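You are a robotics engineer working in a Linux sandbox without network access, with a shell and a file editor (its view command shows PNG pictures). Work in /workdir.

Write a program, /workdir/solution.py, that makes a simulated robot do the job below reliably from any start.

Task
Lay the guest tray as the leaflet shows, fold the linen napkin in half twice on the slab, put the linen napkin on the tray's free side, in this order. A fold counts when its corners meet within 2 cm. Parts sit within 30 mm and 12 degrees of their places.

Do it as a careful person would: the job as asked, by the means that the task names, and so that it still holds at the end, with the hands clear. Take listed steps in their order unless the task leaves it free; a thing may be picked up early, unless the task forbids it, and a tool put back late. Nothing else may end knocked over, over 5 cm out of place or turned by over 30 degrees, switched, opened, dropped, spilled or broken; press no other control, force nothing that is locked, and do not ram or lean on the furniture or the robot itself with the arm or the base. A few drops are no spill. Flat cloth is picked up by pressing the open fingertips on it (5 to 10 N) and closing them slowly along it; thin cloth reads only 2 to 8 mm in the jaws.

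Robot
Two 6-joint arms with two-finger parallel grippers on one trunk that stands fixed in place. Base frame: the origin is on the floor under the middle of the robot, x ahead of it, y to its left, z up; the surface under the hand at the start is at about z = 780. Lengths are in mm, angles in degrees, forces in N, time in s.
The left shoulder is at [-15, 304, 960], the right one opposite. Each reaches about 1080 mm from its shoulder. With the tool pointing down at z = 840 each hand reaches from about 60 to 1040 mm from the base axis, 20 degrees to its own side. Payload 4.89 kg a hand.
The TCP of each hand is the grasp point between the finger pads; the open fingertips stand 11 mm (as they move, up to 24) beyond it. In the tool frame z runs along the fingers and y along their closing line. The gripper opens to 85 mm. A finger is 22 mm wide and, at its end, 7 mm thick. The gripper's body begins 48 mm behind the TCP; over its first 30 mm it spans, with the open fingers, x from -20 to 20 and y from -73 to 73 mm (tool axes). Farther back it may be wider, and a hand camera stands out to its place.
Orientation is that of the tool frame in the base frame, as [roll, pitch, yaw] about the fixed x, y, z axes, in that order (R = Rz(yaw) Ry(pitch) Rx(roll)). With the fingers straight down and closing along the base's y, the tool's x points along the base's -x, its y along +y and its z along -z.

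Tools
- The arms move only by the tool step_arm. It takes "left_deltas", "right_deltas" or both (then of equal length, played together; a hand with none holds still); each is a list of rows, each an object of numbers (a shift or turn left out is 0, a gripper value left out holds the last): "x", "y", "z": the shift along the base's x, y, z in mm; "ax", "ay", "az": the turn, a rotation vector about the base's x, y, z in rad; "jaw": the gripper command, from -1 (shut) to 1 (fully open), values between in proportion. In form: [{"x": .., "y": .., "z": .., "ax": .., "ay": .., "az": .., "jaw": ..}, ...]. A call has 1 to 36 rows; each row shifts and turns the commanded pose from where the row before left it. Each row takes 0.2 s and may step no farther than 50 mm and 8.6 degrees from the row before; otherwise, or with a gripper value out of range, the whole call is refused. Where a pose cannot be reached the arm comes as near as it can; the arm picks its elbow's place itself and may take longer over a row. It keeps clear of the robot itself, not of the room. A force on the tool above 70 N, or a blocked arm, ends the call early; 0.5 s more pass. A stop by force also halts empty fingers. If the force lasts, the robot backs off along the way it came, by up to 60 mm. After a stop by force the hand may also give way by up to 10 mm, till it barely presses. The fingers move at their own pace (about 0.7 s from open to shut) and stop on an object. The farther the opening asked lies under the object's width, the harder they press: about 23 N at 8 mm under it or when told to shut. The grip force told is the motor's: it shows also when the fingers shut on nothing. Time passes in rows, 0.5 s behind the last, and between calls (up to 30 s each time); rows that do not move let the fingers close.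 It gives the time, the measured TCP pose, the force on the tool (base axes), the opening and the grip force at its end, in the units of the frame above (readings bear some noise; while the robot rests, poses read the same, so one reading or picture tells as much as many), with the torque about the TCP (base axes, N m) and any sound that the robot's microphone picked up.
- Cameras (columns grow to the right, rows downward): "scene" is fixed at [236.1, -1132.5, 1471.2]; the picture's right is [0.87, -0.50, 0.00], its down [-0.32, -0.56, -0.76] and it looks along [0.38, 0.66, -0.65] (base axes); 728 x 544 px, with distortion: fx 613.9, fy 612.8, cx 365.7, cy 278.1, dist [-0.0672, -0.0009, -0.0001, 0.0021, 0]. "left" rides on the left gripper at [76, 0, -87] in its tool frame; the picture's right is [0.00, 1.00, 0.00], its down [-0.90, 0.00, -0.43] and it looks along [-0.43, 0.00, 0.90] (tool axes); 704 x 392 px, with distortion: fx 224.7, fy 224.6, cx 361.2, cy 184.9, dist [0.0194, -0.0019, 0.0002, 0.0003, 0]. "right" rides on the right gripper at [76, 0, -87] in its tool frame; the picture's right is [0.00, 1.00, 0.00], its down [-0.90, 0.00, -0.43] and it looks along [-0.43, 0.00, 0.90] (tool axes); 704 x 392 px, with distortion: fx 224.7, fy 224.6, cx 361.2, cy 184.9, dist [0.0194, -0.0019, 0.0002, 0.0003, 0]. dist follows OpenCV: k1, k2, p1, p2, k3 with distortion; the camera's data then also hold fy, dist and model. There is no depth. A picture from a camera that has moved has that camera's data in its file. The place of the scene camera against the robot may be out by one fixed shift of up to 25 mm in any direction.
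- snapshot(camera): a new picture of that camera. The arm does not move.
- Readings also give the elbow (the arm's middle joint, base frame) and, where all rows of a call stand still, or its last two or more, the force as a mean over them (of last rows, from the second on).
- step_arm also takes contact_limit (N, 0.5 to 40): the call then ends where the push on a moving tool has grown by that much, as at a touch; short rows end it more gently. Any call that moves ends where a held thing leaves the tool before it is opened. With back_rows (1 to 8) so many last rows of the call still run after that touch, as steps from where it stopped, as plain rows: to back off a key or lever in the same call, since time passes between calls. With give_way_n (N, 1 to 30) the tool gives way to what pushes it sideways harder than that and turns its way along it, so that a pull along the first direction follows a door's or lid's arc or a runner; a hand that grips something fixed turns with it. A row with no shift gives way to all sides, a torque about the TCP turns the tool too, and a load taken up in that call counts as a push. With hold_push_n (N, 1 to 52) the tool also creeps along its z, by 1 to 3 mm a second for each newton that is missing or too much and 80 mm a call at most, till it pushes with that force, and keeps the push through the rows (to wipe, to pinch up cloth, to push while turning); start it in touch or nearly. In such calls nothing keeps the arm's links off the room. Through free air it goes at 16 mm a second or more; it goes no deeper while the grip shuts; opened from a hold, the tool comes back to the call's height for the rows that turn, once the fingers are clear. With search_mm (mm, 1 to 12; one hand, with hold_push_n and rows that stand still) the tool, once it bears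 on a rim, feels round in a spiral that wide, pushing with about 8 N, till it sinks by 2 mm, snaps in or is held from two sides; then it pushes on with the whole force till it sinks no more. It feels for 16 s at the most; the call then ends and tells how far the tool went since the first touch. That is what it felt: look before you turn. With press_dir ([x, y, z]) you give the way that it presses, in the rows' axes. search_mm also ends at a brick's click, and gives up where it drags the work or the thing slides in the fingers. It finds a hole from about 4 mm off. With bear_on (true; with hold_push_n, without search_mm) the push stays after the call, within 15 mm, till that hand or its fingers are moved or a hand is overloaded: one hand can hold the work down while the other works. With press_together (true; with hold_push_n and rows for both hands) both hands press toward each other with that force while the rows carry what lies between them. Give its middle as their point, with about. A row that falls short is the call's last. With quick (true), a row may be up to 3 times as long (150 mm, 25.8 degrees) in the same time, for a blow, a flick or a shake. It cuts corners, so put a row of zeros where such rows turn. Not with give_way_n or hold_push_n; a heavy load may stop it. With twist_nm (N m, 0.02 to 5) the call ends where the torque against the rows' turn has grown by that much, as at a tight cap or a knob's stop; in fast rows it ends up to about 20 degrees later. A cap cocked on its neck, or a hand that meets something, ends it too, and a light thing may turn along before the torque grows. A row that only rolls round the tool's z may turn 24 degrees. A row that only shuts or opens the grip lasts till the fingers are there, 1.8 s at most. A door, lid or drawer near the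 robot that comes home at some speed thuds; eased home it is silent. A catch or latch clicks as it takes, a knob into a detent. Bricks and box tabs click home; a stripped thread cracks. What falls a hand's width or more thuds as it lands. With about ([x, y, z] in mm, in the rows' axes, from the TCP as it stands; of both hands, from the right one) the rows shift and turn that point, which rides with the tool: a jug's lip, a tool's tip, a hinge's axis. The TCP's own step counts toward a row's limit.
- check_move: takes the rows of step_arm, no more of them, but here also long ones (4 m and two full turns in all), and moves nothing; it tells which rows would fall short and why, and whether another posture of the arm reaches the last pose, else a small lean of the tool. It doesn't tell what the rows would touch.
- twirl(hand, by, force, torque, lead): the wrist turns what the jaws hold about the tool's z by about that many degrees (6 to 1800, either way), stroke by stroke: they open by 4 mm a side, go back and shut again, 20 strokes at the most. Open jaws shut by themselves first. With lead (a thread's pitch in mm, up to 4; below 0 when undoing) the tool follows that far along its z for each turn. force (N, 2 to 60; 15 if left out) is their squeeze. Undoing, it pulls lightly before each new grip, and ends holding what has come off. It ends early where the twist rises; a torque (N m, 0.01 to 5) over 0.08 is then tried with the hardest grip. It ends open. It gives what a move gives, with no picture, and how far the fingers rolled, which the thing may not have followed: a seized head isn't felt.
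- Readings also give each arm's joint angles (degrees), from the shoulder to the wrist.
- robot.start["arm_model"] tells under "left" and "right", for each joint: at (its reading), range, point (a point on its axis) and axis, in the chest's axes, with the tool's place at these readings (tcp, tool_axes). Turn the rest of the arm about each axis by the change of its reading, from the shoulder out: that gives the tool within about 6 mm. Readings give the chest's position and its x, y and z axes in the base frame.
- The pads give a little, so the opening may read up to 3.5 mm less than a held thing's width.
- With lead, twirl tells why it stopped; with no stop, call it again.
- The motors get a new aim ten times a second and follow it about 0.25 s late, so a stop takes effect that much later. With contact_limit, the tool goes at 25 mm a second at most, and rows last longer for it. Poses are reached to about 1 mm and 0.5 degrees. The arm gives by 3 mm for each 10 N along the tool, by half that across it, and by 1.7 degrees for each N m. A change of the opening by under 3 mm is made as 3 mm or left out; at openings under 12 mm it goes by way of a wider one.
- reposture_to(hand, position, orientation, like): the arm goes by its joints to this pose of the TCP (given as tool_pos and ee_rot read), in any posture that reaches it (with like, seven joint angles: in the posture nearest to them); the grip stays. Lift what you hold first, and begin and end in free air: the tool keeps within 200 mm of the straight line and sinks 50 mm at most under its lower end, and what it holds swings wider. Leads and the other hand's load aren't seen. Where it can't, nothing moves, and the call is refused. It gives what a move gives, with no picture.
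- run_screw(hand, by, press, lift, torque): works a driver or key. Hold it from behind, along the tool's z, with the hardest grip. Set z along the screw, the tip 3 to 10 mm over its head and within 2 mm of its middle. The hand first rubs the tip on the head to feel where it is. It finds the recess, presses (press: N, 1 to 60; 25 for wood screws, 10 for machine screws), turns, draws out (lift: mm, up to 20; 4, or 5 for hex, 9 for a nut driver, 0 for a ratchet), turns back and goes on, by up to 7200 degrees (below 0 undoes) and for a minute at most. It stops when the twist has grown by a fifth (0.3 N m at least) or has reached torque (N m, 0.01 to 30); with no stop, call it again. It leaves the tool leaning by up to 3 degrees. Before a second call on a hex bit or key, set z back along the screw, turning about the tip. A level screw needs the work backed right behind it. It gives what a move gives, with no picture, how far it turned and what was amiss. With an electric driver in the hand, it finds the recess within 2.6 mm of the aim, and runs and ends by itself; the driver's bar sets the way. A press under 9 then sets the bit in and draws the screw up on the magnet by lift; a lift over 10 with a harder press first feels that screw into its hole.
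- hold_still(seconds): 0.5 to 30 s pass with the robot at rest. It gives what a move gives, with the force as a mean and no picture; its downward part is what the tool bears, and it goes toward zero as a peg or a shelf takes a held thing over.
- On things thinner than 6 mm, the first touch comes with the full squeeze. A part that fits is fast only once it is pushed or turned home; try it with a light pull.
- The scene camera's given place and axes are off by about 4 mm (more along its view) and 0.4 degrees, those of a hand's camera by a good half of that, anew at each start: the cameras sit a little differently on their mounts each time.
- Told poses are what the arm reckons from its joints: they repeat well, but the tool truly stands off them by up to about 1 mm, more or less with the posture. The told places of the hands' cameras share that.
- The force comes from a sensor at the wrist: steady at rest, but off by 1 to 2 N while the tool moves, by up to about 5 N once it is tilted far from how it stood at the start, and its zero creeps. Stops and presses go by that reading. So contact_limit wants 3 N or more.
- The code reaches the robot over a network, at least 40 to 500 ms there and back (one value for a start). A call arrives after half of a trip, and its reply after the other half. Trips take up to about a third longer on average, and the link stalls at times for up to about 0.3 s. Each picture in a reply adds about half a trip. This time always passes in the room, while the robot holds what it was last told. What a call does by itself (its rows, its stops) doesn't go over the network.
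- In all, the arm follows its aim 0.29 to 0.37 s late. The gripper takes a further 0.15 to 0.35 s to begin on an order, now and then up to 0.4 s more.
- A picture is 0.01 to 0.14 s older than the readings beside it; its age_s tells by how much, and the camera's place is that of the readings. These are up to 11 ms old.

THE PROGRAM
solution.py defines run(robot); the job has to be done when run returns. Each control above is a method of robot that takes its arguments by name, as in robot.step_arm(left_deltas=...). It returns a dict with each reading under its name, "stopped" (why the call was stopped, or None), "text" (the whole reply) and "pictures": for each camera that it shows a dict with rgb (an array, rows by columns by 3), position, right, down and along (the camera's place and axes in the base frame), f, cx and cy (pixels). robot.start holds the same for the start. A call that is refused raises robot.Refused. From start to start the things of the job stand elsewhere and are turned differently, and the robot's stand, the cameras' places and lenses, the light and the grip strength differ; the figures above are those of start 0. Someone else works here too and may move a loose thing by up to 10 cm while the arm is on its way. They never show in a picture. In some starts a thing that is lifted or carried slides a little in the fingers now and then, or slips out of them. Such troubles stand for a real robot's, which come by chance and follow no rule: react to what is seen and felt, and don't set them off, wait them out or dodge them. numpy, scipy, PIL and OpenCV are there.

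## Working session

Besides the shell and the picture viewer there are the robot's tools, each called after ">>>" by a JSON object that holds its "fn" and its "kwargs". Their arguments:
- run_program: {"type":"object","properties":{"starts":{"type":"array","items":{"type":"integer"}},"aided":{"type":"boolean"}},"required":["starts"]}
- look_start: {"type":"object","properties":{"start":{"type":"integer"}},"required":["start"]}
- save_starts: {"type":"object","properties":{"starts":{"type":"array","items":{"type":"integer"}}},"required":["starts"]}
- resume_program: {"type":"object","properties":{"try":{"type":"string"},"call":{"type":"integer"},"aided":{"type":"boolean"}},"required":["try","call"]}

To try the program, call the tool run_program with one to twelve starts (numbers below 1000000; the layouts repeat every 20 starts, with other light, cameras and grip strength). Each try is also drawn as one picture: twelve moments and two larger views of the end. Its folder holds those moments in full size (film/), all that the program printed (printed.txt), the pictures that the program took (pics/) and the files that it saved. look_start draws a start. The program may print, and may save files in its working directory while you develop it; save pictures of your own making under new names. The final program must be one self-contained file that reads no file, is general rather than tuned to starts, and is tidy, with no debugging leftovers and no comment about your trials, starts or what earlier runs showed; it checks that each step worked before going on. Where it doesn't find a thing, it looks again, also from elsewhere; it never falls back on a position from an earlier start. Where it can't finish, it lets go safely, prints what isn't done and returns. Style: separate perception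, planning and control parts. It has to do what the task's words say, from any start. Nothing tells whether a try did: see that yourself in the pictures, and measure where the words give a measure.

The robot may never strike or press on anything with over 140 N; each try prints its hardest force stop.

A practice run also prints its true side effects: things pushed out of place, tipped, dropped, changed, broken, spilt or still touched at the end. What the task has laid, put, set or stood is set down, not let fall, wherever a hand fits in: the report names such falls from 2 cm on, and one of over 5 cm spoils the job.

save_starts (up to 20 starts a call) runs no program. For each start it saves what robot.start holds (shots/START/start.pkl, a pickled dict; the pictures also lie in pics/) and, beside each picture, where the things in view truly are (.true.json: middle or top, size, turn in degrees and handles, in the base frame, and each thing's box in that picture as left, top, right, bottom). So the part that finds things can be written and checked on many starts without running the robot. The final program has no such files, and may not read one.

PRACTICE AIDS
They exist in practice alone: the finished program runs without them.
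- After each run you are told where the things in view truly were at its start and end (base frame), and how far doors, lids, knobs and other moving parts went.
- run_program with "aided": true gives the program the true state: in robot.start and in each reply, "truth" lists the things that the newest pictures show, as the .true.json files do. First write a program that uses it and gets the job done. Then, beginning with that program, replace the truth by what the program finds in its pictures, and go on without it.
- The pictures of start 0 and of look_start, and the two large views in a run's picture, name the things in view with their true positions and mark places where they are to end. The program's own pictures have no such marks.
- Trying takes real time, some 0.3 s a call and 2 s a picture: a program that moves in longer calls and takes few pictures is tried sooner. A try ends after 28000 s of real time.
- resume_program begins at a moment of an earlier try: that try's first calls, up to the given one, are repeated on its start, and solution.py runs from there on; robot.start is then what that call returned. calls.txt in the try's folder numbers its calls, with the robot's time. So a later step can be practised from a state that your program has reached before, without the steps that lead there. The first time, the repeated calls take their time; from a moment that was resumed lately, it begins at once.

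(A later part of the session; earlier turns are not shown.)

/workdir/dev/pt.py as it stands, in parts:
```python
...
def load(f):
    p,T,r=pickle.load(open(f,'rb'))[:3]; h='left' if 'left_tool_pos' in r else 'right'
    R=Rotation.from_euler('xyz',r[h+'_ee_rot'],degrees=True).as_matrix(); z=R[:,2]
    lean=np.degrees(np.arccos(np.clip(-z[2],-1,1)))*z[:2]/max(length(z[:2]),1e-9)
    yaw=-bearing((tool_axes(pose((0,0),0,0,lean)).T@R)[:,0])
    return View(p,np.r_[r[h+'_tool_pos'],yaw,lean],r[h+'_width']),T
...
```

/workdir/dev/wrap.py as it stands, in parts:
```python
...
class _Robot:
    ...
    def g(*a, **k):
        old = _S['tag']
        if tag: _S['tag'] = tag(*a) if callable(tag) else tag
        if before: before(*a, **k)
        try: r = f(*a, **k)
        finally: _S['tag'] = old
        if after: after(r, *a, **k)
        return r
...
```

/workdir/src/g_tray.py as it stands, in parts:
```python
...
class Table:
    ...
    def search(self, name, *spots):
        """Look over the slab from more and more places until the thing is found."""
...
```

```bash
cd /workdir && cat > dev/sq.py <<'E'
import sys,re,glob
for d in sorted(glob.glob(f'/workdir/runs/{sys.argv[1]}_start*')):
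    if len(sys.argv)>2 and d.split('start')[1] not in sys.argv[2:]: continue
    print('\n==',d[-3:],end='')
    for l in open(d+'/log.txt'):
        t=l.split()[0] if l.split() else ''
        if 'DRAPE' in l: print('\n'+t,l.split()[2][:6],l.count('[')-3,'t'+str(int(re.search(r'tail (\S+)',l)[1])%360),'h'+re.search(r'head (\S+)',l)[1],end=' ')
        elif '  pinch' in l: print(re.search(r'pinch (\[.*?\])',l)[1].replace(' ',''),end=' ')
        elif 'STOPPED' in l: print('STOP',end=' ')
        elif '  laid' in l and l.split('laid')[1].split(']')[0].count("'")//2<n: print('LOST',end=' ')
        elif '  stroke' in l: print('s',end='')
        elif 'doubled' in l: print('dbl',end=' ')
        elif '  seen' in l:
            m=re.search(r'seen (\d+) area (\S+) \S+ rect \[.*?\] (\S+) \[(.*?)\] gaps \[(.*?)\]',l)
            print('#'+m[1],m[2],*(['x'.join(str(round(float(x))) for x in m[4].split()),'g'+str(round(max(map(float,m[5].split()))))] if float(m[2])>0.85 or 'fold' in tag else []),end=' ') if m else print(l[:40],end=' ')
        elif 'DONE' in l and 'spread' not in l: print('|',*l.split()[2:4],end=' ')
        if 'DRAPE' in l: n=l.count('[')-3; tag=l.split()[2]
        elif 'variant' in l: tag=''
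print()
E
python dev/sq.py 078 121 122 124 125 127 128 130 131
```

```text
== 121#35 0.33 
[262] spread 1 t266 h125 [2.4] #36 0.57 
[312] spread 2 t91 h180 [2.4,2.9] #37 0.79 
[368] spread 2 t93 h180 [1.6,1.9] #39 0.95 269x269 g19 sss#40 0.97 273x269 g4 | iron True #43 0.97 272x269 g6 #44 0.97 273x270 g5 
[511] fold_o 2 t183 h22 [1.9,1.9] #45 0.50 277x137 g6 | fold_once True #47 0.50 276x137 g5 #49 0.50 278x137 g7 
[572] fold_a 2 t112 h-91 #50 0.26 141x138 g5 | fold_again True #52 0.26 140x138 g4 #54 0.23 140x126 g8 | serve False 
[688] spread 1 t306 h125 [1.9] #55 0.59 
[739] spread 2 t164 h0 [1.9,1.9] #56 0.72 
[793] spread 2 t8 h155 [2.4,1.6] #58 0.95 273x270 g27 sss#60 0.92 268x266 g26 sss#62 0.93 269x267 g27 | iron False 
[948] spread 2 t333 h180 [1.6,1.6] #64 0.75 
[1008] spread 2 t171 h0 [1.9,2.4] #65 0.94 272x267 g28 ss#66 0.97 273x271 g6 s#69 0.98 273x272 g6 | iron True #70 0.98 272x271 g5 #71 0.98 273x272 g7 
[1128] fold_o 2 t359 h202 [1.9,1.9] #72 0.48 284x128 g12 | fold_once False 
[1172] spread 2 t200 h0 [1.9,1.9] #73 0.47 dbl 
[1232] spread 2 t182 h0 [1.9,2.4] #74 0.54 
[1286] spread 2 t33 h155 [2.9,3.6] #76 0.60 
[1345] spread 2 t117 h0 [2.4,1.6] #77 0.87 263x255 g37 ss#79 0.89 266x259 g21 sss#80 0.92 268x262 g10 ss#81 0.92 267x262 g13 | iron False 
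== 122#35 0.26 
[225] spread 1 t275 h125 [2.0] #36 0.45 
[269] spread 2 t191 h0 [3.1,0.0] LOST #37 0.46 
[305] spread 2 t194 h0 [2.7,1.6] STOP #38 0.86 267x248 g32 
[369] spread 2 t351 h180 [2.0,2.3] #40 0.95 272x267 g12 ss#41 0.96 272x268 g8 | iron True #44 0.96 272x266 g7 #45 0.96 272x267 g8 
[462] fold_o 2 t182 h22 [2.0,2.0] #46 0.50 277x137 g2 | fold_once True #49 0.50 276x136 g3 #51 0.50 277x136 g3 
[518] fold_a 2 t112 h-90 #52 0.27 148x140 g6 | fold_again False 
[567] spread 1 t300 h125 [2.7] #54 0.74 
[613] spread 2 t169 h0 [2.3,2.3] #55 0.86 256x252 g56 
[661] spread 2 t5 h180 [2.3,2.3] #57 0.96 273x270 g25 s#59 0.97 274x270 g25 s#61 0.97 274x270 g26 | iron False 
[742] spread 2 t270 h0 [2.0,2.3] #62 0.80 
[791] spread 2 t2 h180 [2.3,2.3] #64 0.95 272x272 g30 sss#66 0.96 272x270 g16 s#67 0.97 272x271 g15 s#68 0.96 272x271 g15 | iron False 
[911] spread 2 t90 h180 [2.0,1.6] #69 0.82 
[975] spread 2 t185 h0 [2.0,1.6] #70 0.97 275x269 g9 ss#71 0.98 274x271 g6 | iron True #74 0.98 274x271 g5 #75 0.98 274x271 g7 
[1072] fold_o 2 t3 h202 [2.3,2.0] #76 0.50 278x138 g5 | fold_once True #79 0.50 278x138 g6 #81 0.50 276x138 g6 
[1126] fold_a 2 t112 h-90 #82 0.26 144x140 g3 | fold_again True #84 0.27 143x140 g2 #86 0.25 143x134 g4 | serve True 
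== 124#38 0.29 
[254] spread 1 t265 h125 [2.1] #39 0.63 
[300] spread 2 t158 h0 [2.3,2.3] #40 0.95 270x268 g10 s#41 0.97 270x270 g4 | iron True #44 0.96 270x270 g3 #45 0.96 270x270 g2 
[395] fold_o 2 t2 h202 [2.1,2.3] #46 0.49 272x135 g6 | fold_once True #49 0.49 272x136 g7 #50 0.49 271x136 g6 
[448] fold_a 2 t112 h-91 #51 0.27 146x139 g8 | fold_again False 
[504] spread 1 t237 h125 [2.3] #53 0.46 dbl 
[551] spread 2 t238 h0 [2.3,3.7] #54 0.46 dbl 
[601] spread 2 t338 h180 [2.8,2.8] #56 0.44 dbl 
[652] spread 2 t205 h0 [2.8,2.8] #57 0.47 dbl 
[699] spread 2 t180 h0 [2.8,3.2] #58 0.48 dbl 
[747] spread 1 t311 h125 [2.3] #59 0.43 dbl 
[790] spread 2 t3 h180 [2.8,3.2] #61 0.44 dbl 
[840] spread 2 t359 h180 [3.2,2.8] STOP #63 0.44 dbl 
[890] spread 2 t358 h180 [3.9,2.8] #65 0.45 dbl 
[941] spread 2 t0 h180 [3.7,2.3] #67 0.45 dbl 
[989] spread 1 t216 h125 [2.1] #68 0.43 
[1031] spread 2 t71 h180 [2.8,2.8] #70 0.75 
[1082] spread 2 t241 h0 [6.0,2.3] #71 0.65 
[1140] spread 2 t33 h180 [1.6,2.1] #73 0.88 263x255 g12 sss#74 0.90 264x259 g12 s#75 0.90 263x260 g7 | iron False 
[1244] spread 2 t275 h180 [2.3,1.2] LOST #76 0.90 266x264 g34 ss#78 0.89 262x262 g41 ss#81 0.95 265x194 g16 | iron False 
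== 125#35 0.26 
[216] spread 1 t273 h125 [1.7] #37 0.58 
[262] spread 2 t162 h0 [2.3,2.3] STOP #38 0.86 259x253 g40 s#39 0.88 261x256 g37 s#40 0.88 260x259 g36 | iron False 
[332] spread 2 t269 h0 [2.1,2.3] #41 0.72 
[382] spread 2 t352 h155 [1.3,2.7] LOST #42 0.72 
[425] spread 2 t82 h180 [2.3,2.3] #44 0.77 
[475] spread 2 t94 h0 [2.3,3.1] #45 0.77 
[524] spread 2 t357 h155 [2.1,2.3] LOST #46 0.38 
[571] spread 1 t170 h-125 [2.7] #47 0.44 
[614] spread 2 t145 h0 [2.7,4.0] #48 0.59 
[661] spread 2 t22 h180 [6.3,2.1] #50 0.68 
[714] spread 2 t83 h205 [3.6,2.1] #52 0.63 
[766] spread 2 t214 h0 [2.3,1.7] #53 0.91 266x263 g37 ss#55 0.92 267x264 g34 ss#57 0.93 267x267 g31 | iron False 
[864] spread 2 t4 h205 [2.3,2.3] #59 0.76 
[911] spread 2 t283 h180 [4.0,2.1] #61 0.77 
[963] spread 2 t271 h180 [1.7,2.1] #62 0.92 268x262 g31 ss#64 0.93 268x267 g30 ss#67 1.14 251x217 g10 | iron False 
[1079] spread 2 t183 h0 [1.7,2.1] #68 0.92 269x262 g33 ss#69 0.93 267x265 g20 ss#70 0.93 266x265 g21 ss#72 0.93 268x265 g20 | iron False 
[1201] spread 2 t86 h205 [2.1,2.1] #73 0.74 
[1264] spread 2 t193 h0 [2.1,1.3] STOP LOST #75 0.72 
[1311] spread 2 t57 h205 [2.1,2.3] #77 0.89 268x256 g37 ss#79 0.87 266x254 g39 ss#82 1.05 288x196 g42 | iron False 
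== 127#35 0.24 
[228] spread 1 t276 h125 [1.9] #36 0.64 
[272] spread 2 t160 h0 [1.9,1.6] #37 0.96 274x266 g6 s#40 0.97 272x270 g5 | iron True #41 0.97 272x269 g5 #43 0.97 273x270 g6 
[356] fold_o 2 t352 h202 [2.6,2.6] #44 0.50 277x135 g3 | fold_once True #47 0.50 277x136 g2 #49 0.50 276x136 g3 
[414] fold_a 2 t112 h-91 #50 0.27 147x140 g16 | fold_again False 
[466] spread 1 t249 h125 [2.9] #52 0.49 dbl 
[514] spread 2 t223 h0 [2.9,1.9] #53 0.47 
[562] spread 2 t58 h180 [2.6,2.6] #55 0.70 
[614] spread 2 t107 h0 [1.9,1.9] #56 0.92 272x262 g16 ssss#57 0.95 272x267 g20 s#58 0.96 272x268 g6 s#61 0.97 273x268 g6 | iron True #62 0.97 272x269 g5 #63 0.97 273x269 g6 
[771] fold_o 2 t359 h202 [1.9,2.6] #64 0.50 277x137 g6 | fold_once True #67 0.50 277x137 g6 #69 0.50 277x137 g6 
[829] fold_a 2 t112 h-91 #70 0.26 145x137 g10 | fold_again False 
[888] spread 1 t232 h125 [2.9] #72 0.49 dbl 
[936] spread 2 t232 h0 [2.9,2.9] #73 0.48 dbl 
[987] spread 2 t181 h0 [2.6,1.6] #74 0.48 dbl 
[1037] spread 2 t169 h0 [2.9,2.9] #75 0.49 dbl 
[1087] spread 2 t179 h0 [2.9,3.2] #76 0.48 dbl 
[1138] spread 1 t309 h125 [2.9] #77 0.42 dbl 
[1182] spread 2 t10 h180 [3.5,7.0] #79 0.40 dbl 
[1232] spread 2 t3 h180 [2.9,3.5] #81 0.40 dbl 
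[1284] spread 2 t359 h180 [2.9,3.2] #83 0.39 dbl 
[1336] spread 2 t6 h180 [2.6,3.5] #85 0.40 dbl 
== 128#35 0.32 
[242] spread 1 t269 h125 [2.4] #36 0.66 
[291] spread 2 t158 h0 [2.8,3.2] #37 0.90 264x263 g38 ss#40 0.33 | iron False 
[372] spread 2 t1 h180 [2.4,2.0] STOP #42 0.94 270x265 g13 s#43 0.96 272x267 g5 | iron True #46 0.96 271x268 g6 #47 0.97 272x268 g5 
[465] fold_o 2 t182 h22 [2.4,2.0] #48 0.50 275x137 g2 | fold_once True #51 0.49 274x137 g3 #53 0.49 275x136 g3 
[528] fold_a 2 t112 h-90 #54 0.27 145x141 g4 | fold_again True #56 0.27 145x140 g4 #58 0.26 144x141 g7 | serve False 
[625] spread 1 t41 h-125 [1.6] #59 0.44 
[671] spread 2 t196 h0 [3.6,2.0] #60 0.77 
[751] spread 2 t341 h180 [2.4,2.0] #62 0.92 268x262 g11 sss#63 0.96 271x268 g4 | iron True #66 0.96 270x268 g4 #67 0.96 270x269 g4 
[890] fold_o 2 t176 h22 [2.4,2.4] #68 0.50 275x137 g4 | fold_once True #71 0.50 275x136 g5 #73 0.49 274x136 g5 
[952] fold_a 2 t112 h-90 LOST #74 0.41 232x136 g8 | fold_again False 
[1006] spread 2 t23 h180 [2.0,2.0] #76 0.94 272x265 g17 sss#77 0.96 273x268 g7 | iron True #80 0.96 272x267 g7 #81 0.96 273x268 g7 
[1143] fold_o 2 t184 h22 [2.4,2.4] #82 0.50 275x137 g5 | fold_once True #85 0.50 275x137 g6 #87 0.50 275x137 g5 
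[1204] fold_a 2 t112 h-90 #88 0.29 154x143 g13 | fold_again False 
[1260] spread 1 t323 h125 [1.6] #89 0.40 
[1309] spread 2 t69 h180 [2.4,3.6] #91 0.40 
== 130#35 0.32 
[231] spread 1 t266 h-125 [2.9] #36 0.49 
[283] spread 2 t297 h180 [2.5,3.2] #38 0.64 
[335] spread 2 t248 h0 [2.1,2.1] #39 0.87 268x248 g16 
[386] spread 2 t269 h0 [2.5,2.5] #40 0.92 268x263 g15 s#41 0.95 269x268 g4 | iron True #44 0.95 269x268 g5 #45 0.95 269x268 g4 
[493] fold_o 2 t2 h202 [2.5,2.5] #46 0.49 274x134 g5 | fold_once True #48 0.49 274x135 g6 #50 0.49 273x135 g5 
[548] fold_a 2 t112 h-91 #51 0.25 141x136 g7 | fold_again False 
[605] spread 1 t220 h-125 [2.1] #52 0.37 
[658] spread 2 t198 h0 [3.2,4.0] #53 0.74 
[706] spread 2 t347 h180 [2.5,2.5] #55 0.90 267x265 g37 ss#56 0.93 270x269 g35 ss#57 0.93 272x268 g33 | iron False 
[821] spread 2 t352 h155 [2.9,3.2] #59 0.68 
[872] spread 2 t226 h0 [2.9,2.5] #60 0.74 
[923] spread 2 t282 h180 [3.6,2.9] STOP #62 0.76 
[984] spread 2 t87 h0 [2.5,7.6] #63 0.91 270x260 g34 ss#64 0.95 270x266 g6 ss#67 0.95 270x267 g5 | iron True #68 0.94 268x266 g5 #69 0.95 270x267 g4 
[1135] fold_o 2 t356 h202 [2.5,2.1] #70 0.49 274x135 g2 | fold_once True #73 0.49 274x135 g2 #75 0.49 273x136 g1 
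[1194] fold_a 2 t112 h-91 #76 0.25 140x136 g3 | fold_again True #78 0.25 140x135 g3 STOP #80 0.25 140x134 g6 | serve True 
== 131#35 0.29 
[266] spread 1 t251 h125 [1.9] #36 0.70 
[317] spread 2 t164 h0 [3.2,3.8] #37 0.87 267x247 g34 
[370] spread 2 t282 h180 [2.6,3.2] #39 0.89 269x254 g35 ss#42 0.73 | iron False 
[460] spread 2 t94 h180 [2.6,2.6] #44 0.93 270x265 g30 ss#45 0.98 275x272 g22 s#46 0.98 274x273 g23 | iron False 
[559] spread 2 t184 h0 [2.6,1.9] #47 0.78 
[613] spread 2 t4 h180 [1.9,1.9] STOP LOST #49 0.48 
[670] spread 2 t170 h0 [3.2,2.6] #50 0.82 
[722] spread 2 t90 h180 [2.9,1.9] #52 0.95 272x269 g42 s#54 0.95 273x268 g40 s#56 0.96 273x272 g41 | iron False 
[816] spread 2 t0 h180 [2.6,1.6] #57 0.78 
[883] spread 2 t89 h0 [1.9,2.9] #58 0.75 
[937] spread 2 t90 h180 [2.9,3.2] #60 0.72 
[999] spread 2 t184 h0 [1.9,2.9] #61 0.92 271x259 g31 ss#62 0.98 273x272 g11 s#63 0.98 273x271 g9 s#64 0.97 272x270 g11 | iron True #67 0.97 272x270 g10 #68 0.97 272x270 g10 
[1132] fold_o 2 t358 h202 [1.9,1.9] #69 0.51 279x138 g4 | fold_once True #71 0.51 278x138 g3 #73 0.51 279x139 g5 
[1191] fold_a 2 t112 h-88 #74 0.26 143x141 g9 | fold_again False 
[1247] spread 1 t230 h125 [1.9] #75 0.65 
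[1296] spread 2 t74 h155 [2.9,1.9] #77 0.69 
```

```bash
cd /workdir && cat > tmp/t36.py <<'E'
import pickle,sys,glob,numpy as np,re
np.set_printoptions(linewidth=250,suppress=True)
def tw(a): return np.array([np.cos(np.radians(a)),np.sin(np.radians(a))])
for d in sorted(sum([glob.glob(f'runs/{b}_start*') for b in sys.argv[1:]],[])):
    try: ev=pickle.load(open(d+'/events.pkl','rb'))
    except: continue
    if 'S2' in open(d+'/log.txt').readline(): continue
    for i,e in enumerate(ev):
        if e[1]!='DRAPE' or e[3]!='fold_again': continue
        D=e[4]; E=[]
        for x in ev[i+1:]:
            if x[1]!='fold_again': break
            E.append(x)
        # fold 1 info
        f1=[x for x in ev[:i] if x[1]=='DRAPE' and x[3]=='fold_once'][-1]; j=ev.index(f1); C1=np.array(ev[j-1][3],float); D1=f1[4]
        mid1=np.mean([g[:2] for g in D1['grips'].values()],0)
        inner=((C1[:,:2]-mid1)@tw(D1['tail']))<0   # provisional
        C0=np.array(ev[i-1][3],float); mid=np.mean([g[:2] for g in D['grips'].values()],0); ax=tw(D['tail'])
        end=np.sign((C0[:,:2]-mid)@ax)
        openhand=min(D['grips'],key=lambda h:np.linalg.norm(np.array(D['grips'][h][:2])-C0[:,:2].mean(0)))
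        order=np.lexsort((inner,end))
        def inward(x): return (-(np.array(x[3])[:,:2]-C0[:,:2])@ax*end)[order].round().astype(int).tolist()
        W=lambda x:[x[2][h][2] for h in x[2]]
        two=[x for x in E if len(x[2])==2]
        k=[n for n,x in enumerate(two) if min(W(x))>66]
        if not k: continue
        k=k[-1]; pre=[x for x in two[:k] if max(W(x))<13]
        hang=[x for x in two[k:] if list(x[2].values())[0][0][2]>930 and max(W(x))<9]
        C=np.array(E[-1][3],float); u=tw(D['heading']); v=tw(D['heading']+90)*np.sign(tw(D['heading']+90)@(C[:,:2].mean(0)-D['end']))
        P=C[:,:2]-D['end']
        print(d[5:8],d[-3:],openhand[0],'ids',order.tolist(),'crease',inward(pre[0]) if pre else '','flat',inward(two[k]),'bite',inward(two[k+1]),'clasp',inward(two[k+3]),'w',two[k+3][2].get(openhand,[0,0,0])[2],'hangz',(np.array(hang[0][3])[order,2]-780).tolist() if hang else None,'back',(-P@u)[order].round().astype(int).tolist(),'out',(P@v)[order].round().astype(int).tolist(),'W',round(np.linalg.norm(C[:,None]-C,axis=-1).max()))
E
python tmp/t36.py 074 077 078 | sed 's/, /,/g'
```

```text
Traceback (most recent call last):
  File "/workdir/tmp/t36.py", line 31, in <module>
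    print(d[5:8],d[-3:],openhand[0],'ids',order.tolist(),'crease',inward(pre[0]) if pre else '','flat',inward(two[k]),'bite',inward(two[k+1]),'clasp',inward(two[k+3]),'w',two[k+3][2].get(openhand,[0,0,0])[2],'hangz',(np.array(hang[0][3])[order,2]-780).tolist() if hang else None,'back',(-P@u)[order].round().astype(int).tolist(),'out',(P@v)[order].round().astype(int).tolist(),'W',round(np.linalg.norm(C[:,None]-C,axis=-1).max()))
                                                                                                                                    ~~~^^^^^
IndexError: list index out of range
```

```bash
cd /workdir && sed -i 's/        k=k\[-1\]; pre/        k=k[-1]\n        if k+3>=len(two): continue\n        pre/' tmp/t36.py && python tmp/t36.py 074 077 078 | sed 's/, /,/g'
```

```text
(no output)
```

```bash
cd /workdir && python - <<'E'
import pickle
ev=pickle.load(open('runs/078_start124/events.pkl','rb'))
for e in ev:
    if e[1]=='fold_again': print(round(e[0],1),{h:(round(v[0][2]-780),v[2]) for h,v in e[2].items()},e[3])
E
```

```text
439.8 {'left': (294, 85.1), 'right': (330, 84.9)} [[794, 50, 781], [793, 54, 784], [694, 308, 782], [694, 309, 781]]
441.8 {'left': (383, 85.1), 'right': (330, 84.9)} [[794, 50, 781], [793, 54, 784], [694, 308, 782], [694, 309, 781]]
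447.8 {'left': (292, 85.1), 'right': (329, 84.9)} [[794, 50, 781], [793, 54, 784], [694, 308, 782], [694, 309, 781]]
454.0 {'left': (86, 68.3), 'right': (87, 68.1)} [[794, 50, 781], [793, 54, 784], [694, 308, 782], [694, 309, 781]]
455.6 {'left': (22, 68.3), 'right': (22, 68.1)} [[794, 50, 781], [793, 54, 784], [694, 308, 782], [694, 309, 781]]
457.8 {'left': (30, 41.2), 'right': (29, 40.7)} [[794, 50, 781], [793, 54, 784], [694, 308, 782], [694, 309, 781]]
459.6 {'left': (26, 42.1), 'right': (24, 41.2)} [[794, 50, 781], [793, 54, 784], [694, 308, 782], [694, 309, 781]]
465.0 {'left': (28, 10.3), 'right': (26, 10.8)} [[793, 67, 781], [790, 70, 784], [699, 295, 782], [689, 302, 781]]
466.7 {'left': (28, 10.3), 'right': (26, 10.8)} [[793, 67, 781], [790, 70, 784], [699, 295, 782], [689, 302, 781]]
469.5 {'left': (25, 43.2), 'right': (24, 43.2)} [[798, 59, 781], [795, 60, 783], [694, 305, 783], [684, 311, 781]]
472.2 {'left': (22, 68.8), 'right': (21, 68.1)} [[798, 59, 781], [795, 60, 784], [694, 304, 782], [684, 310, 781]]
474.6 {'left': (20, 68.3), 'right': (19, 68.8)} [[798, 59, 781], [795, 60, 784], [695, 304, 782], [686, 310, 781]]
481.2 {'left': (28, 11.3), 'right': (26, 11.3)} [[787, 81, 781], [784, 82, 784], [704, 281, 781], [696, 286, 781]]
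482.6 {'left': (28, 10.8), 'right': (26, 10.8)} [[787, 81, 781], [784, 82, 784], [704, 281, 781], [696, 285, 781]]
484.6 {'left': (28, 6.0), 'right': (26, 3.9)} [[786, 80, 781], [783, 80, 784], [709, 279, 781], [697, 286, 781]]
486.6 {'left': (81, 3.7), 'right': (81, 3.9)} [[778, 106, 781], [775, 106, 784], [723, 250, 782], [708, 260, 781]]
489.4 {'left': (172, 3.7), 'right': (172, 3.9)} [[622, 263, 815], [620, 254, 820], [628, 274, 826], [614, 271, 810]]
493.2 {'left': (36, 3.7), 'right': (36, 3.9)} [[626, 144, 783], [626, 137, 781], [631, 137, 786], [619, 152, 782]]
494.8 {'left': (36, 20.0), 'right': (36, 20.0)} [[626, 144, 783], [626, 137, 781], [630, 138, 786], [619, 153, 782]]
496.5 {'left': (120, 19.6), 'right': (120, 20.0)} [[626, 144, 783], [626, 137, 781], [630, 138, 786], [619, 153, 782]]
503.7 {'left': (329, 85.1), 'right': (144, 85.1)} [[626, 144, 783], [626, 137, 781], [630, 138, 786], [619, 153, 782]]
```

```bash
cd /workdir && sed -i 's/if min(W(x))>66\]/if 66<min(W(x))<71]/' tmp/t36.py && python tmp/t36.py 074 077 078 | sed 's/, /,/g'
```

```text
074 102 l ids [1,0,2,3] crease [13,14,16,15] flat [1,2,2,1] bite [27,28,30,30] clasp [29,32,32,29] w 4.6 hangz [43,37,44,41] back [101,110,108,110] out [70,70,70,69] W 9
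074 103 l ids [1,0,2,3] crease [16,15,14,15] flat [3,4,0,0] bite [30,31,29,30] clasp [40,33,27,28] w 5.6 hangz [51,37,44,39] back [96,110,108,110] out [71,67,64,65] W 15
074 105 r ids [3,0,2,1] crease [14,13,15,13] flat [1,0,1,1] bite [29,27,29,29] clasp [28,27,30,30] w 5.9 hangz [37,33,46,41] back [108,114,107,109] out [66,62,65,58] W 12
074 t96 l ids [1,0,2,3] crease [11,8,16,15] flat [-1,-2,3,4] bite [25,26,30,31] clasp [28,27,36,33] w 5.1 hangz [21,10,24,17] back [124,135,129,134] out [6,22,25,19] W 22
074 t97 r ids [2,3,1,0] crease [25,8,14,8] flat [20,0,6,1] bite [51,30,37,28] clasp [52,31,41,30] w 4.4 hangz [42,37,54,36] back [101,111,96,112] out [66,64,74,67] W 19
074 t98 l ids [0,3,1,2] crease [13,12,15,15] flat [1,0,3,4] bite [27,25,31,31] clasp [30,27,30,30] w 4.3 hangz [40,42,45,38] back [103,106,109,111] out [75,71,71,73] W 8
077 108 r ids [2,3,1,0] crease [16,16,14,13] flat [2,2,1,1] bite [29,29,29,29] clasp [30,29,30,30] w 5.6 hangz [40,38,53,36] back [102,108,101,111] out [71,66,60,67] W 12
077 109 l ids [0,3,1,2] crease [16,15,16,16] flat [6,5,2,2] bite [29,29,32,31] clasp [36,34,41,34] w 4.4 hangz [46,42,49,43] back [97,104,103,106] out [74,67,67,69] W 11
077 110 r ids [0,3,1,2] crease [16,15,16,13] flat [4,3,2,-1] bite [28,30,29,24] clasp [29,29,34,27] w 3.3 hangz None back [5,8,161,163] out [72,72,11,11] W 170
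077 111 r ids [1,0,2,3] crease [17,16,15,14] flat [4,4,1,-1] bite [30,30,31,29] clasp [33,32,34,29] w 3.7 hangz None back [98,108,108,112] out [73,67,71,65] W 16
077 112 l ids [1,0,2,3] crease [14,15,14,13] flat [3,4,0,-1] bite [29,31,27,26] clasp [35,34,29,27] w 5.5 hangz [24,4,23,15] back [120,145,127,139] out [51,22,51,30] W 38
077 113 l ids [0,1,3,2] crease [14,11,16,16] flat [1,-2,3,4] bite [28,25,32,32] clasp [30,26,31,33] w 4.1 hangz [44,41,52,47] back [100,108,106,106] out [69,63,66,67] W 16
077 115 l ids [2,1,3,0] crease [12,12,14,13] flat [1,1,5,4] bite [27,27,33,30] clasp [29,28,29,28] w 4.8 hangz [39,39,43,39] back [105,109,108,108] out [70,64,69,70] W 7
077 116 l ids [1,0,2,3] crease [13,13,17,15] flat [2,2,2,0] bite [29,28,30,28] clasp [32,31,43,33] w 4.4 hangz [43,39,47,40] back [102,108,105,110] out [69,66,70,68] W 8
077 117 r ids [0,1,3,2] crease [15,14,14,13] flat [6,4,4,4] bite [31,29,29,28] clasp [34,30,30,29] w 5.9 hangz [46,38,44,37] back [99,110,110,111] out [72,63,66,67] W 14
077 119 r ids [0,1,3,2] crease [16,8,13,12] flat [1,-7,6,7] bite [30,19,33,35] clasp [46,18,36,38] w 4.0 hangz [44,27,49,34] back [99,104,105,117] out [72,38,66,59] W 35
077 119 r ids [0,1,3,2] crease [16,16,13,15] flat [1,3,1,2] bite [30,30,29,31] clasp [29,29,30,32] w 4.7 hangz [37,45,44,36] back [104,98,110,111] out [64,48,60,64] W 21
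078 120 l ids [1,0,2,3] crease [17,16,14,14] flat [2,2,-1,-1] bite [29,28,27,28] clasp [28,28,28,30] w 4.0 hangz [43,37,47,38] back [98,106,103,109] out [60,66,66,62] W 11
078 121 r ids [2,3,1,0] crease [15,14,15,14] flat [2,1,3,3] bite [28,27,30,30] clasp [46,33,29,29] w 4.8 hangz [48,39,47,40] back [97,110,107,111] out [73,65,65,68] W 16
078 122 r ids [0,1,3,2] crease [14,10,16,14] flat [2,-3,6,5] bite [32,28,30,25] clasp [31,28,33,25] w 5.5 hangz [29,28,36,20] back [111,118,116,130] out [62,53,56,49] W 23
078 122 l ids [1,0,2,3] crease [15,14,16,12] flat [4,3,3,2] bite [31,29,29,27] clasp [31,29,30,26] w 3.9 hangz None back [100,106,111,108] out [61,58,65,63] W 17
078 123 l ids [1,0,2,3] crease [16,16,15,14] flat [2,3,1,1] bite [31,31,27,27] clasp [30,30,27,27] w 4.0 hangz [45,37,44,38] back [100,109,108,110] out [70,70,68,67] W 10
078 124 l ids [1,0,2,3] crease [16,16,14,5] flat [5,7,4,-4] bite [29,31,29,22] clasp [28,31,33,22] w 6.0 hangz [40,35,46,30] back [102,109,103,118] out [68,68,72,61] W 19
078 127 l ids [1,0,2,3] crease [14,14,16,14] flat [4,3,7,5] bite [34,30,32,36] clasp [29,24,42,41] w 3.2 hangz [40,23,49,50] back [103,124,100,98] out [66,55,77,76] W 34
078 127 l ids [1,0,2,3] crease [14,14,15,15] flat [4,4,5,6] bite [34,31,33,35] clasp [37,30,42,35] w 4.5 hangz [57,42,55,42] back [90,105,94,108] out [77,65,79,69] W 20
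078 128 r ids [0,1,3,2] crease [15,8,17,15] flat [2,-5,4,5] bite [31,24,29,29] clasp [30,24,35,33] w 6.0 hangz [37,39,48,40] back [104,106,102,108] out [70,62,68,66] W 10
078 128 r ids [3,0,2,1] crease [16,15,14,11] flat [3,5,2,-2] bite [30,31,29,25] clasp [29,29,26,21] w 3.6 hangz None back [-15,-21,195,204] out [100,96,3,11] W 240
078 128 r ids [3,0,2,1] crease [14,15,13,11] flat [6,5,1,0] bite [32,31,27,26] clasp [40,35,27,26] w 5.2 hangz [40,34,50,35] back [102,115,110,121] out [63,55,68,48] W 25
078 129 l ids [1,0,2,3] crease [15,14,14,13] flat [2,2,1,0] bite [30,29,29,29] clasp [30,29,33,31] w 5.3 hangz [38,36,45,38] back [106,110,108,112] out [69,69,70,68] W 6
078 130 l ids [1,0,2,3] crease [16,15,15,14] flat [4,3,5,4] bite [30,29,36,35] clasp [34,30,42,37] w 5.1 hangz [41,31,44,32] back [104,116,110,118] out [61,55,66,55] W 16
078 130 l ids [3,0,2,1] crease [15,15,16,15] flat [1,2,3,4] bite [30,27,33,33] clasp [37,28,27,28] w 13.7 hangz [67,41,44,41] back [63,107,111,113] out [44,68,66,62] W 53
078 131 l ids [0,3,1,2] crease [22,14,16,16] flat [8,2,3,2] bite [35,28,31,30] clasp [45,31,42,38] w 3.2 hangz [55,44,55,43] back [87,104,95,103] out [83,66,67,66] W 28
```

```bash
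cd /workdir && cat > tmp/t37.py <<'E'
import pickle,sys,glob,numpy as np,re
from scipy.spatial.transform import Rotation
np.set_printoptions(linewidth=250,suppress=True)
def tw(a): return np.array([np.cos(np.radians(a)),np.sin(np.radians(a))])
R=[]
for d in sorted(sum([glob.glob(f'runs/{b}_start*') for b in sys.argv[1:]],[])):
    try: ev=pickle.load(open(d+'/events.pkl','rb'))
    except: continue
    if 'S2' in open(d+'/log.txt').readline(): continue
    for i,e in enumerate(ev):
        if e[1]!='DRAPE' or e[3]!='fold_again': continue
        D=e[4]; E=[]
        for x in ev[i+1:]:
            if x[1]!='fold_again': break
            E.append(x)
        f1=[x for x in ev[:i] if x[1]=='DRAPE' and x[3]=='fold_once'][-1]; j=ev.index(f1); C1=np.array(ev[j-1][3],float); D1=f1[4]
        mid1=np.mean([g[:2] for g in D1['grips'].values()],0)
        inner=((C1[:,:2]-mid1)@tw(D1['tail']))<0
        C0=np.array(ev[i-1][3],float); mid=np.mean([g[:2] for g in D['grips'].values()],0); ax=tw(D['tail'])
        end=np.sign((C0[:,:2]-mid)@ax)
        oh=min(D['grips'],key=lambda h:np.linalg.norm(np.array(D['grips'][h][:2])-C0[:,:2].mean(0)))
        out=np.array(D['grips'][oh][:2])-mid; out/=np.linalg.norm(out)
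        order=np.lexsort((inner,end))
        def inward(x): return (-(np.array(x[3])[:,:2]-C0[:,:2])@ax*end)[order]
        W=lambda x:[x[2][h][2] for h in x[2]]
        two=[x for x in E if len(x[2])==2]
        k=[n for n,x in enumerate(two) if 66<min(W(x))<71]
        if not k or k[-1]+3>=len(two): continue
        k=k[-1]
        def tip(x):
            p,r,w=x[2][oh]; return (np.array(p)+Rotation.from_euler('xyz',r,degrees=True).as_matrix()[:,2]*(np.sqrt(57.5**2-(w/2-5.5)**2)-33))[:2]
        t=tip(two[k]); P=np.array(two[k][3])[order,:2]-t
        C=np.array(E[-1][3],float); u=tw(D['heading']); b=(-(C[:,:2]-D['end'])@u)[order]
        Wd=np.linalg.norm(C[:,None]-C,axis=-1).max()
        if Wd>100: continue
        dl=((b[1]-b[0])+(b[3]-b[2]))/2
        R.append((dl,f"{d[5:8]} {d[-3:]} {oh[0]} d {dl:4.1f} W {Wd:3.0f} | ctr out {(P[0]+P[2])@ax/2:5.1f} in {(P[1]+P[3])@ax/2:5.1f} | hem out {(P[0]+P[2])@out/2:4.1f} in {(P[1]+P[3])@out/2:4.1f} | len {(P[2]-P[0])@ax:3.0f} {(P[3]-P[1])@ax:3.0f} | bite {inward(two[k+1]).round().astype(int).tolist()} clasp+ {(inward(two[k+3])-inward(two[k+1])).round().astype(int).tolist()} w {two[k+1][2][oh][2]} {two[k+3][2][oh][2]} {two[k+4][2][oh][2]} tipmove {(tip(two[k+3])-t)@out:.1f}"))
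for _,l in sorted(R): print(l.replace(', ',','))
E
python tmp/t37.py 074 077 078
```

```text
077 119 r d -2.3 W  21 | ctr out   1.2 in   8.9 | hem out 13.0 in  8.2 | len 272 262 | bite [30,30,29,31] clasp+ [0,-1,1,1] w 11.2 4.7 4.7 tipmove -1.6
078 122 l d  1.5 W  17 | ctr out   0.8 in  -1.8 | hem out 13.6 in 14.7 | len 266 261 | bite [31,29,29,27] clasp+ [0,0,0,-1] w 11.7 3.9 3.9 tipmove -3.0
077 115 l d  2.0 W   7 | ctr out  -2.1 in  -1.6 | hem out 19.8 in 17.3 | len 270 267 | bite [27,27,33,30] clasp+ [2,1,-3,-2] w 12.0 4.8 4.8 tipmove -1.8
074 t98 l d  2.5 W   8 | ctr out  -1.7 in   0.9 | hem out 19.9 in 18.8 | len 270 267 | bite [27,25,31,31] clasp+ [3,2,0,-1] w 13.3 4.3 4.3 tipmove -1.8
077 113 l d  3.9 W  16 | ctr out  -2.2 in  -2.6 | hem out 14.7 in 14.5 | len 266 269 | bite [28,25,32,32] clasp+ [2,2,0,1] w 11.9 4.1 4.1 tipmove -2.4
078 129 l d  4.0 W   6 | ctr out  -0.8 in   1.2 | hem out 19.4 in 18.5 | len 271 275 | bite [30,29,29,29] clasp+ [-1,0,4,2] w 11.2 5.3 4.7 tipmove -2.1
078 128 r d  4.0 W  10 | ctr out  -3.0 in  -0.1 | hem out 16.2 in 12.8 | len 269 267 | bite [31,24,29,29] clasp+ [-1,0,6,4] w 12.4 6.0 4.8 tipmove -1.3
074 105 r d  4.1 W  12 | ctr out  -2.9 in  -0.9 | hem out 20.5 in 15.9 | len 264 269 | bite [29,27,29,29] clasp+ [0,0,1,2] w 11.6 5.9 4.0 tipmove -2.1
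077 109 l d  5.0 W  11 | ctr out   2.3 in   2.5 | hem out 17.7 in 17.2 | len 261 266 | bite [29,29,32,31] clasp+ [7,5,10,3] w 11.6 4.4 4.0 tipmove -2.2
077 116 l d  5.5 W   8 | ctr out  -0.3 in   1.7 | hem out 17.1 in 16.3 | len 269 273 | bite [29,28,30,28] clasp+ [3,2,13,5] w 13.3 4.4 4.4 tipmove -2.3
074 102 l d  5.5 W   9 | ctr out   1.8 in  -1.2 | hem out 15.5 in 16.4 | len 266 273 | bite [27,28,30,30] clasp+ [3,3,1,0] w 12.2 4.6 4.2 tipmove -2.6
078 123 l d  5.5 W  10 | ctr out   3.6 in   0.9 | hem out 18.3 in 18.3 | len 267 274 | bite [31,31,27,27] clasp+ [-1,-1,0,0] w 11.2 4.0 4.0 tipmove -2.6
077 117 r d  6.0 W  14 | ctr out   5.5 in   4.0 | hem out 18.3 in 17.3 | len 264 267 | bite [31,29,29,28] clasp+ [3,1,1,1] w 10.8 5.9 4.9 tipmove -1.8
078 120 l d  6.6 W  11 | ctr out  -2.0 in  -0.3 | hem out  7.1 in 12.2 | len 267 274 | bite [29,28,27,28] clasp+ [-1,-1,1,1] w 11.2 4.0 4.0 tipmove -2.4
077 111 r d  6.7 W  16 | ctr out   3.8 in   1.7 | hem out 12.2 in  7.1 | len 262 271 | bite [30,30,31,29] clasp+ [3,2,2,0] w 11.3 3.7 3.2 tipmove -2.0
074 103 l d  8.0 W  15 | ctr out   4.8 in   0.1 | hem out 15.6 in 16.4 | len 264 272 | bite [30,31,29,30] clasp+ [10,2,-2,-2] w 10.8 5.6 4.9 tipmove -2.2
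077 108 r d  8.0 W  12 | ctr out  -4.2 in  -0.4 | hem out 14.0 in 15.2 | len 263 273 | bite [29,29,29,29] clasp+ [1,0,1,1] w 11.5 5.6 4.3 tipmove -2.3
074 t96 l d  8.1 W  22 | ctr out  -5.8 in  -2.3 | hem out -1.4 in 12.8 | len 266 271 | bite [25,26,30,31] clasp+ [3,1,6,3] w 12.1 5.1 4.7 tipmove -1.6
078 121 r d  8.5 W  16 | ctr out  -0.1 in   1.1 | hem out 16.5 in 16.6 | len 263 273 | bite [28,27,30,30] clasp+ [18,6,-1,-1] w 12.4 4.8 4.8 tipmove -1.3
077 119 r d  8.6 W  35 | ctr out  -2.3 in  -3.8 | hem out 15.9 in 12.2 | len 270 274 | bite [30,19,33,35] clasp+ [16,-1,3,3] w 12.2 4.0 3.2 tipmove -2.0
078 127 l d  9.9 W  34 | ctr out   1.3 in  -3.5 | hem out 20.8 in 19.4 | len 261 268 | bite [34,30,32,36] clasp+ [-6,-6,10,5] w 12.2 3.2 3.2 tipmove -2.4
078 122 r d 10.5 W  23 | ctr out  -4.8 in  -3.3 | hem out 18.6 in 16.9 | len 267 270 | bite [32,28,30,25] clasp+ [0,0,4,0] w 11.7 5.5 3.1 tipmove -2.1
078 130 l d 10.8 W  16 | ctr out   2.3 in  -1.3 | hem out 18.5 in 15.4 | len 259 267 | bite [30,29,36,35] clasp+ [3,1,5,1] w 11.2 5.1 3.6 tipmove -2.7
078 124 l d 10.9 W  19 | ctr out   2.3 in   5.7 | hem out 17.5 in 15.6 | len 264 275 | bite [29,31,29,22] clasp+ [-1,-1,4,0] w 11.3 6.0 3.7 tipmove -2.0
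078 128 r d 12.1 W  25 | ctr out   3.5 in   1.6 | hem out 15.1 in 11.6 | len 264 264 | bite [32,31,27,26] clasp+ [9,4,-1,0] w 12.4 5.2 3.2 tipmove -2.3
078 131 l d 12.9 W  28 | ctr out   0.3 in   4.3 | hem out 17.2 in 14.0 | len 257 267 | bite [35,28,31,30] clasp+ [9,3,11,8] w 11.5 3.2 3.2 tipmove -2.4
074 t97 r d 13.0 W  19 | ctr out   8.9 in   2.5 | hem out 22.1 in 12.9 | len 242 276 | bite [51,30,37,28] clasp+ [1,1,3,2] w 12.3 4.4 4.0 tipmove -1.3
078 127 l d 14.4 W  20 | ctr out   3.7 in   1.8 | hem out 17.5 in 15.7 | len 262 265 | bite [34,31,33,35] clasp+ [3,-1,9,0] w 10.9 4.5 3.5 tipmove -2.9
077 112 l d 18.3 W  38 | ctr out   3.9 in   1.3 | hem out 19.0 in 16.3 | len 270 275 | bite [29,31,27,26] clasp+ [6,3,1,0] w 11.7 5.5 3.5 tipmove -1.8
078 130 l d 22.7 W  53 | ctr out   8.4 in  -0.0 | hem out 10.3 in 16.6 | len 255 266 | bite [30,27,33,33] clasp+ [7,1,-5,-6] w 10.8 13.7 4.0 tipmove -1.9
```

```bash
cd /workdir && for d in runs/078_start*; do awk '/DRAPE fold_again/{f=1} f&&/(> pre4|> grip4|> grip9|> grip3|> grip0|forces|> pre20|DONE fold_again)/{print} /DONE fold_again/{f=0; print "@"}' $d/log.txt | sed -E 's/\[\[[^W]*\]\]//; s/W [0-9.]+ top.*//; s/^\[[0-9]+\] +//; s/DONE fold_again//' | tr '\n' ' ' | sed "s/@/\n/g; s/, /,/g; s/> //g" | sed "s/^/${d: -3} /"; done | grep pre4; grep -h -E "> (pre|grip)(12|8|4|0) " runs/078_start12[0-3]/log.txt | grep -v "pre" | sed -E 's/\[\[.*//' | tail -22 | tr '\n' ' '
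```

```text
120 pre4 [(11.2,0.0),(11.5,0.3)]   grip4 [(4.0,15.9),(4.3,12.5)]   forces [(3.6,9.9),(4.0,15.2)] forces [(3.6,9.2),(4.0,15.0)] pre20 [(4.0,15.0),(3.6,9.9)]    True sb0  W 11.0 
120  121 pre4 [(12.0,0.6),(12.0,1.1)]   grip4 [(4.8,2.9),(4.8,3.0)]   forces [(4.8,3.0),(4.3,2.0)] forces [(4.8,2.7),(4.3,1.2)] pre20 [(4.3,1.9),(4.8,2.6)]    True sb0  W 16.0 
121  122 pre4 [(11.3,0.7),(11.3,1.9)]   grip4 [(3.5,9.2),(5.5,5.7)]   forces [(3.1,2.7),(3.1,9.2)] forces [(3.1,2.1),(3.1,8.7)] pre20 [(3.1,9.0),(3.1,2.9)]    False sb0  W 23.0 
122  pre4 [(11.7,0.3),(12.5,4.2)]   grip4 [(3.9,9.1),(9.8,23.7)]   forces [(9.8,23.4),(3.9,9.9)] forces [(9.8,22.9),(3.9,9.5)] pre20 [(3.9,9.8),(9.8,22.8)]    True sb3  W 17.0 
122  123 pre4 [(10.8,0.7),(10.8,1.3)]   grip4 [(4.0,8.1),(4.5,9.1)]   forces [(4.0,8.1),(4.0,8.1)] forces [(4.0,8.2),(4.0,7.8)] pre20 [(4.0,8.3),(4.0,7.9)]    True sb0  W 10.0 
123  124 pre4 [(10.8,2.2),(10.8,2.6)]   grip4 [(6.0,11.3),(3.9,7.6)]   forces [(3.9,7.1),(3.7,1.7)] forces [(3.9,6.8),(3.7,0.8)] pre20 [(3.7,2.1),(3.9,7.3)]    False sb0  W 19.0 
124  127 pre4 [(11.2,0.6),(11.2,0.9)]   grip4 [(3.2,10.6),(3.5,11.2)]   forces [(3.5,11.3),(3.2,10.1)] forces [(3.5,10.8),(3.2,10.5)] pre20 [(3.2,10.4),(3.5,11.5)]    False sb0  W 34.0 
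127  pre4 [(10.2,0.2),(11.2,0.8)]   grip4 [(4.5,12.6),(3.8,11.1)]   forces [(3.5,10.5),(3.5,8.3)] forces [(3.5,10.2),(3.5,8.8)] pre20 [(3.5,8.7),(3.5,10.4)]    False sb1  W 20.0 
127  128 pre4 [(11.6,0.7),(12.0,0.8)]   grip4 [(4.0,6.4),(6.0,5.8)]   forces [(4.8,2.0),(4.0,6.8)] forces [(4.4,2.0),(4.0,6.7)] pre20 [(4.0,5.7),(4.8,2.4)]    True sb1  W 10.0 
128  pre4 [(12.0,1.0),(12.0,1.0)]   grip4 [(3.2,15.4),(3.6,0.0)]   grip9 [(4.4,5.6),(8.4,0.0)]   grip3 [(4.4,5.3),(2.8,0.7)]   pre20 [(4.4,5.3),(2.8,0.7)]    False sb2  W 240.0 
128  pre4 [(12.4,0.5),(12.0,1.1)]   grip4 [(3.2,14.9),(5.2,4.1)]   forces [(3.2,2.1),(4.8,2.2)] forces [(3.2,1.3),(4.8,2.4)] pre20 [(4.8,2.9),(3.2,1.3)]    False sb3  W 25.0 
128  129 pre4 [(10.8,0.4),(11.2,0.8)]   grip4 [(5.3,3.9),(4.0,8.3)]   forces [(4.0,9.2),(4.7,2.1)] forces [(4.0,7.9),(4.7,1.9)] pre20 [(4.7,1.7),(3.7,8.3)]    True sb0  W 6.0 
129  130 pre4 [(10.8,1.6),(10.8,0.5)]   grip4 [(5.1,5.5),(4.4,6.4)]   forces [(4.4,6.0),(3.6,2.8)] forces [(4.0,5.5),(3.6,2.6)] pre20 [(3.6,2.7),(4.0,5.8)]    False sb0  W 16.0 
130  pre4 [(10.4,0.7),(11.2,1.1)]   grip4 [(13.7,0.1),(3.6,8.2)]   grip9 [(8.7,0.1),(3.6,7.8)]   grip3 [(4.4,6.6),(3.6,7.8)]   forces [(3.6,7.8),(4.0,6.5)] forces [(3.6,7.7),(4.0,6.2)] pre20 [(4.0,5.9),(3.6,7.3)]    True sb2  W 53.0 
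130  131 pre4 [(11.2,1.1),(10.9,0.8)]   grip4 [(3.2,8.5),(3.8,8.6)]   forces [(3.8,7.8),(3.2,8.6)] forces [(3.8,7.9),(3.2,8.6)] pre20 [(3.2,8.3),(3.8,8.1)]    False sb3  W 28.0 
[447]       > grip4 [(4.0, 15.9), (4.3, 12.5)]  [486]       > grip12 [(61.2, 0.1), (12.1, 3.3)]  [488]       > grip8 [(61.2, 0.1), (8.5, 0.2)]  [489]       > grip4 [(61.2, 0.1), (4.0, 15.4)]  [616]       > grip4 [(4.8, 2.9), (4.8, 3.0)]  [661]       > grip12 [(61.2, 0.0), (12.8, 2.4)]  [663]       > grip8 [(61.2, 0.0), (8.8, 2.7)]  [665]       > grip4 [(61.2, 0.1), (4.8, 8.3)]  [547]       > grip4 [(3.5, 9.2), (5.5, 5.7)]  [1163]       > grip4 [(3.9, 9.1), (9.8, 23.7)]  [1202]       > grip12 [(61.2, 0.0), (11.7, 4.2)]  [1204]       > grip8 [(61.2, 0.0), (9.4, 5.0)]  [429]       > grip4 [(4.0, 8.1), (4.5, 9.1)]  [466]       > grip12 [(61.2, 0.0), (12.0, 2.8)]  [467]       > grip8 [(61.2, 0.0), (7.5, 4.8)]  
```

```bash
cd /workdir && grep -h -E "  pinch|forces" runs/078_start12[1245]/log.txt | sed -E 's/\[\[.*//' | grep forces | awk 'NR%2==1' | sed -E 's/.*forces//' | tr '\n' ' ' | cut -c1-2500; echo; head -c 1500 runs/078_start129/calls.txt; grep -n "jaw" runs/078_start129/calls.txt | tail -3 | cut -c1-300
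```

```text
 [(2.4, 34.0)]  [(2.4, 5.1), (1.9, 33.5)]  [(1.6, 34.2), (1.9, 34.2)]  [(1.9, 34.0), (1.9, 33.7)]  [(4.8, 3.0), (4.3, 2.0)]  [(1.9, 33.5)]  [(1.9, 33.3), (1.9, 33.8)]  [(2.4, 4.7), (1.6, 33.1)]  [(1.6, 34.0), (1.6, 33.3)]  [(1.9, 33.7), (1.6, 33.2)]  [(1.9, 33.9), (1.9, 34.1)]  [(1.9, 33.6), (1.9, 34.2)]  [(1.9, 33.5), (2.4, 33.7)]  [(2.9, 33.6), (2.4, 34.0)]  [(1.9, 34.3), (1.6, 33.5)]  [(2.0, 31.0)]  [(2.7, 5.1), (1.6, 31.0)]  [(2.0, 4.6), (2.3, 6.0)]  [(2.0, 30.6), (2.0, 9.3)]  [(3.1, 2.7), (3.1, 9.2)]  [(2.7, 4.5)]  [(2.3, 4.6), (2.3, 5.1)]  [(2.0, 6.8), (2.0, 2.9)]  [(2.0, 3.1), (2.3, 5.9)]  [(2.3, 3.5), (2.3, 7.7)]  [(2.0, 4.2), (1.6, 30.9)]  [(2.0, 31.2), (1.6, 30.7)]  [(2.3, 4.8), (2.0, 30.5)]  [(9.8, 23.4), (3.9, 9.9)]  [(2.1, 8.3)]  [(2.3, 6.6), (2.1, 3.9)]  [(2.1, 11.2), (2.1, 6.8)]  [(3.9, 7.1), (3.7, 1.7)]  [(2.3, 5.4)]  [(2.3, 9.1), (3.7, 13.1)]  [(2.8, 4.0), (2.8, 5.3)]  [(2.8, 4.1), (2.8, 7.1)]  [(2.8, 4.6), (2.8, 5.4)]  [(2.3, 7.3)]  [(2.8, 7.0), (2.1, 35.9)]  [(3.2, 6.8), (2.8, 8.2)]  [(3.9, 10.0), (2.8, 6.5)]  [(3.7, 8.3), (2.3, 9.6)]  [(2.1, 6.5)]  [(2.8, 5.6), (2.8, 9.2)]  [(2.1, 36.0), (2.3, 7.2)]  [(1.6, 5.6), (2.1, 7.4)]  [(2.3, 11.4), (0.0, 29.3)]  [(1.7, 32.8)]  [(2.1, 5.4), (2.1, 5.8)]  [(1.7, 7.0), (2.1, 4.1)]  [(2.1, 6.5), (2.3, 6.6)]  [(2.3, 9.4), (3.1, 9.6)]  [(1.7, 5.3), (2.3, 5.4)]  [(2.7, 9.4)]  [(2.7, 4.1), (4.0, 10.9)]  [(2.7, 4.4), (2.1, 33.1)]  [(2.7, 6.3), (2.1, 9.3)]  [(2.3, 5.1), (1.7, 32.9)]  [(2.3, 4.0), (1.7, 33.1)]  [(2.7, 3.8), (2.1, 10.3)]  [(1.7, 32.2), (2.1, 33.3)]  [(1.7, 9.8), (2.1, 4.5)]  [(2.1, 7.9), (2.1, 5.9)]  [(2.1, 5.9), (1.3, 9.5)]  [(2.1, 7.0), (2.1, 4.8)] 

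1 4.2 s step_arm
2 4.5 s snapshot
3 6.7 s step_arm
4 7.0 s snapshot
5 9.5 s step_arm
6 9.8 s snapshot
7 12.9 s step_arm
8 13.2 s snapshot
9 17.2 s step_arm
10 17.5 s snapshot
11 20.8 s step_arm
12 21.1 s snapshot
13 25.5 s step_arm
14 25.8 s snapshot
15 29.5 s step_arm
16 29.8 s snapshot
17 35.8 s step_arm
18 36.1 s snapshot
19 40.5 s step_arm
20 40.8 s snapshot
21 46.9 s step_arm
22 47.1 s snapshot
23 52.5 s step_arm
24 52.8 s snapshot
25 57.9 s step_arm
26 58.2 s snapshot
27 65.0 s step_arm
28 65.3 s snapshot
29 67.7 s step_arm
30 68.0 s snapshot
31 70.2 s step_arm
32 70.5 s snapshot
33 73.8 s step_arm
34 74.0 s snapshot
35 77.6 s step_arm
36 77.8 s snapshot
37 81.5 s step_arm
38 83.2 s step_arm
39 86.3 s step_arm
40 88.4 s step_arm
41 91.0 s step_arm
42 92.5 s step_arm
43 93.8 s step_arm
44 96.9 s step_arm
45 97.1 s snapshot
46 100.0 s step_arm
47 100.3 s snapshot
48 104.2 s step_arm
49 104.5 s snapshot
50 108.1 s step_arm
51 109.8 s step_arm
52 114.4 s step_arm
53 116.5 s step_arm
54 119.1 s step_arm
55 120.6 s step_arm
56 122.2 s step_arm
57 125.9 s step_arm
58 126.2 s snapshot
59 128.7 s step_arm
60 128.9 s snapshot
61 132.3 s step_arm
62 132.6 s snapshot
63 136.2 s step_arm
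64 138.6 s step_arm
65 140.9 s step_arm
66 143.0 s step_arm
67 145.8 s step_arm
68 147.1 s step_arm
69 148.6 s step_arm
70 151.9 s step_arm
71 152.2 s snapshot
72 155.4 s step_arm
73 155.7 s snapshot
74 159.7 s step_arm
75 159.9 s snapshot
76 164.4 s step_arm
77 165.9 s step_arm
78 170.4 s step_arm
```

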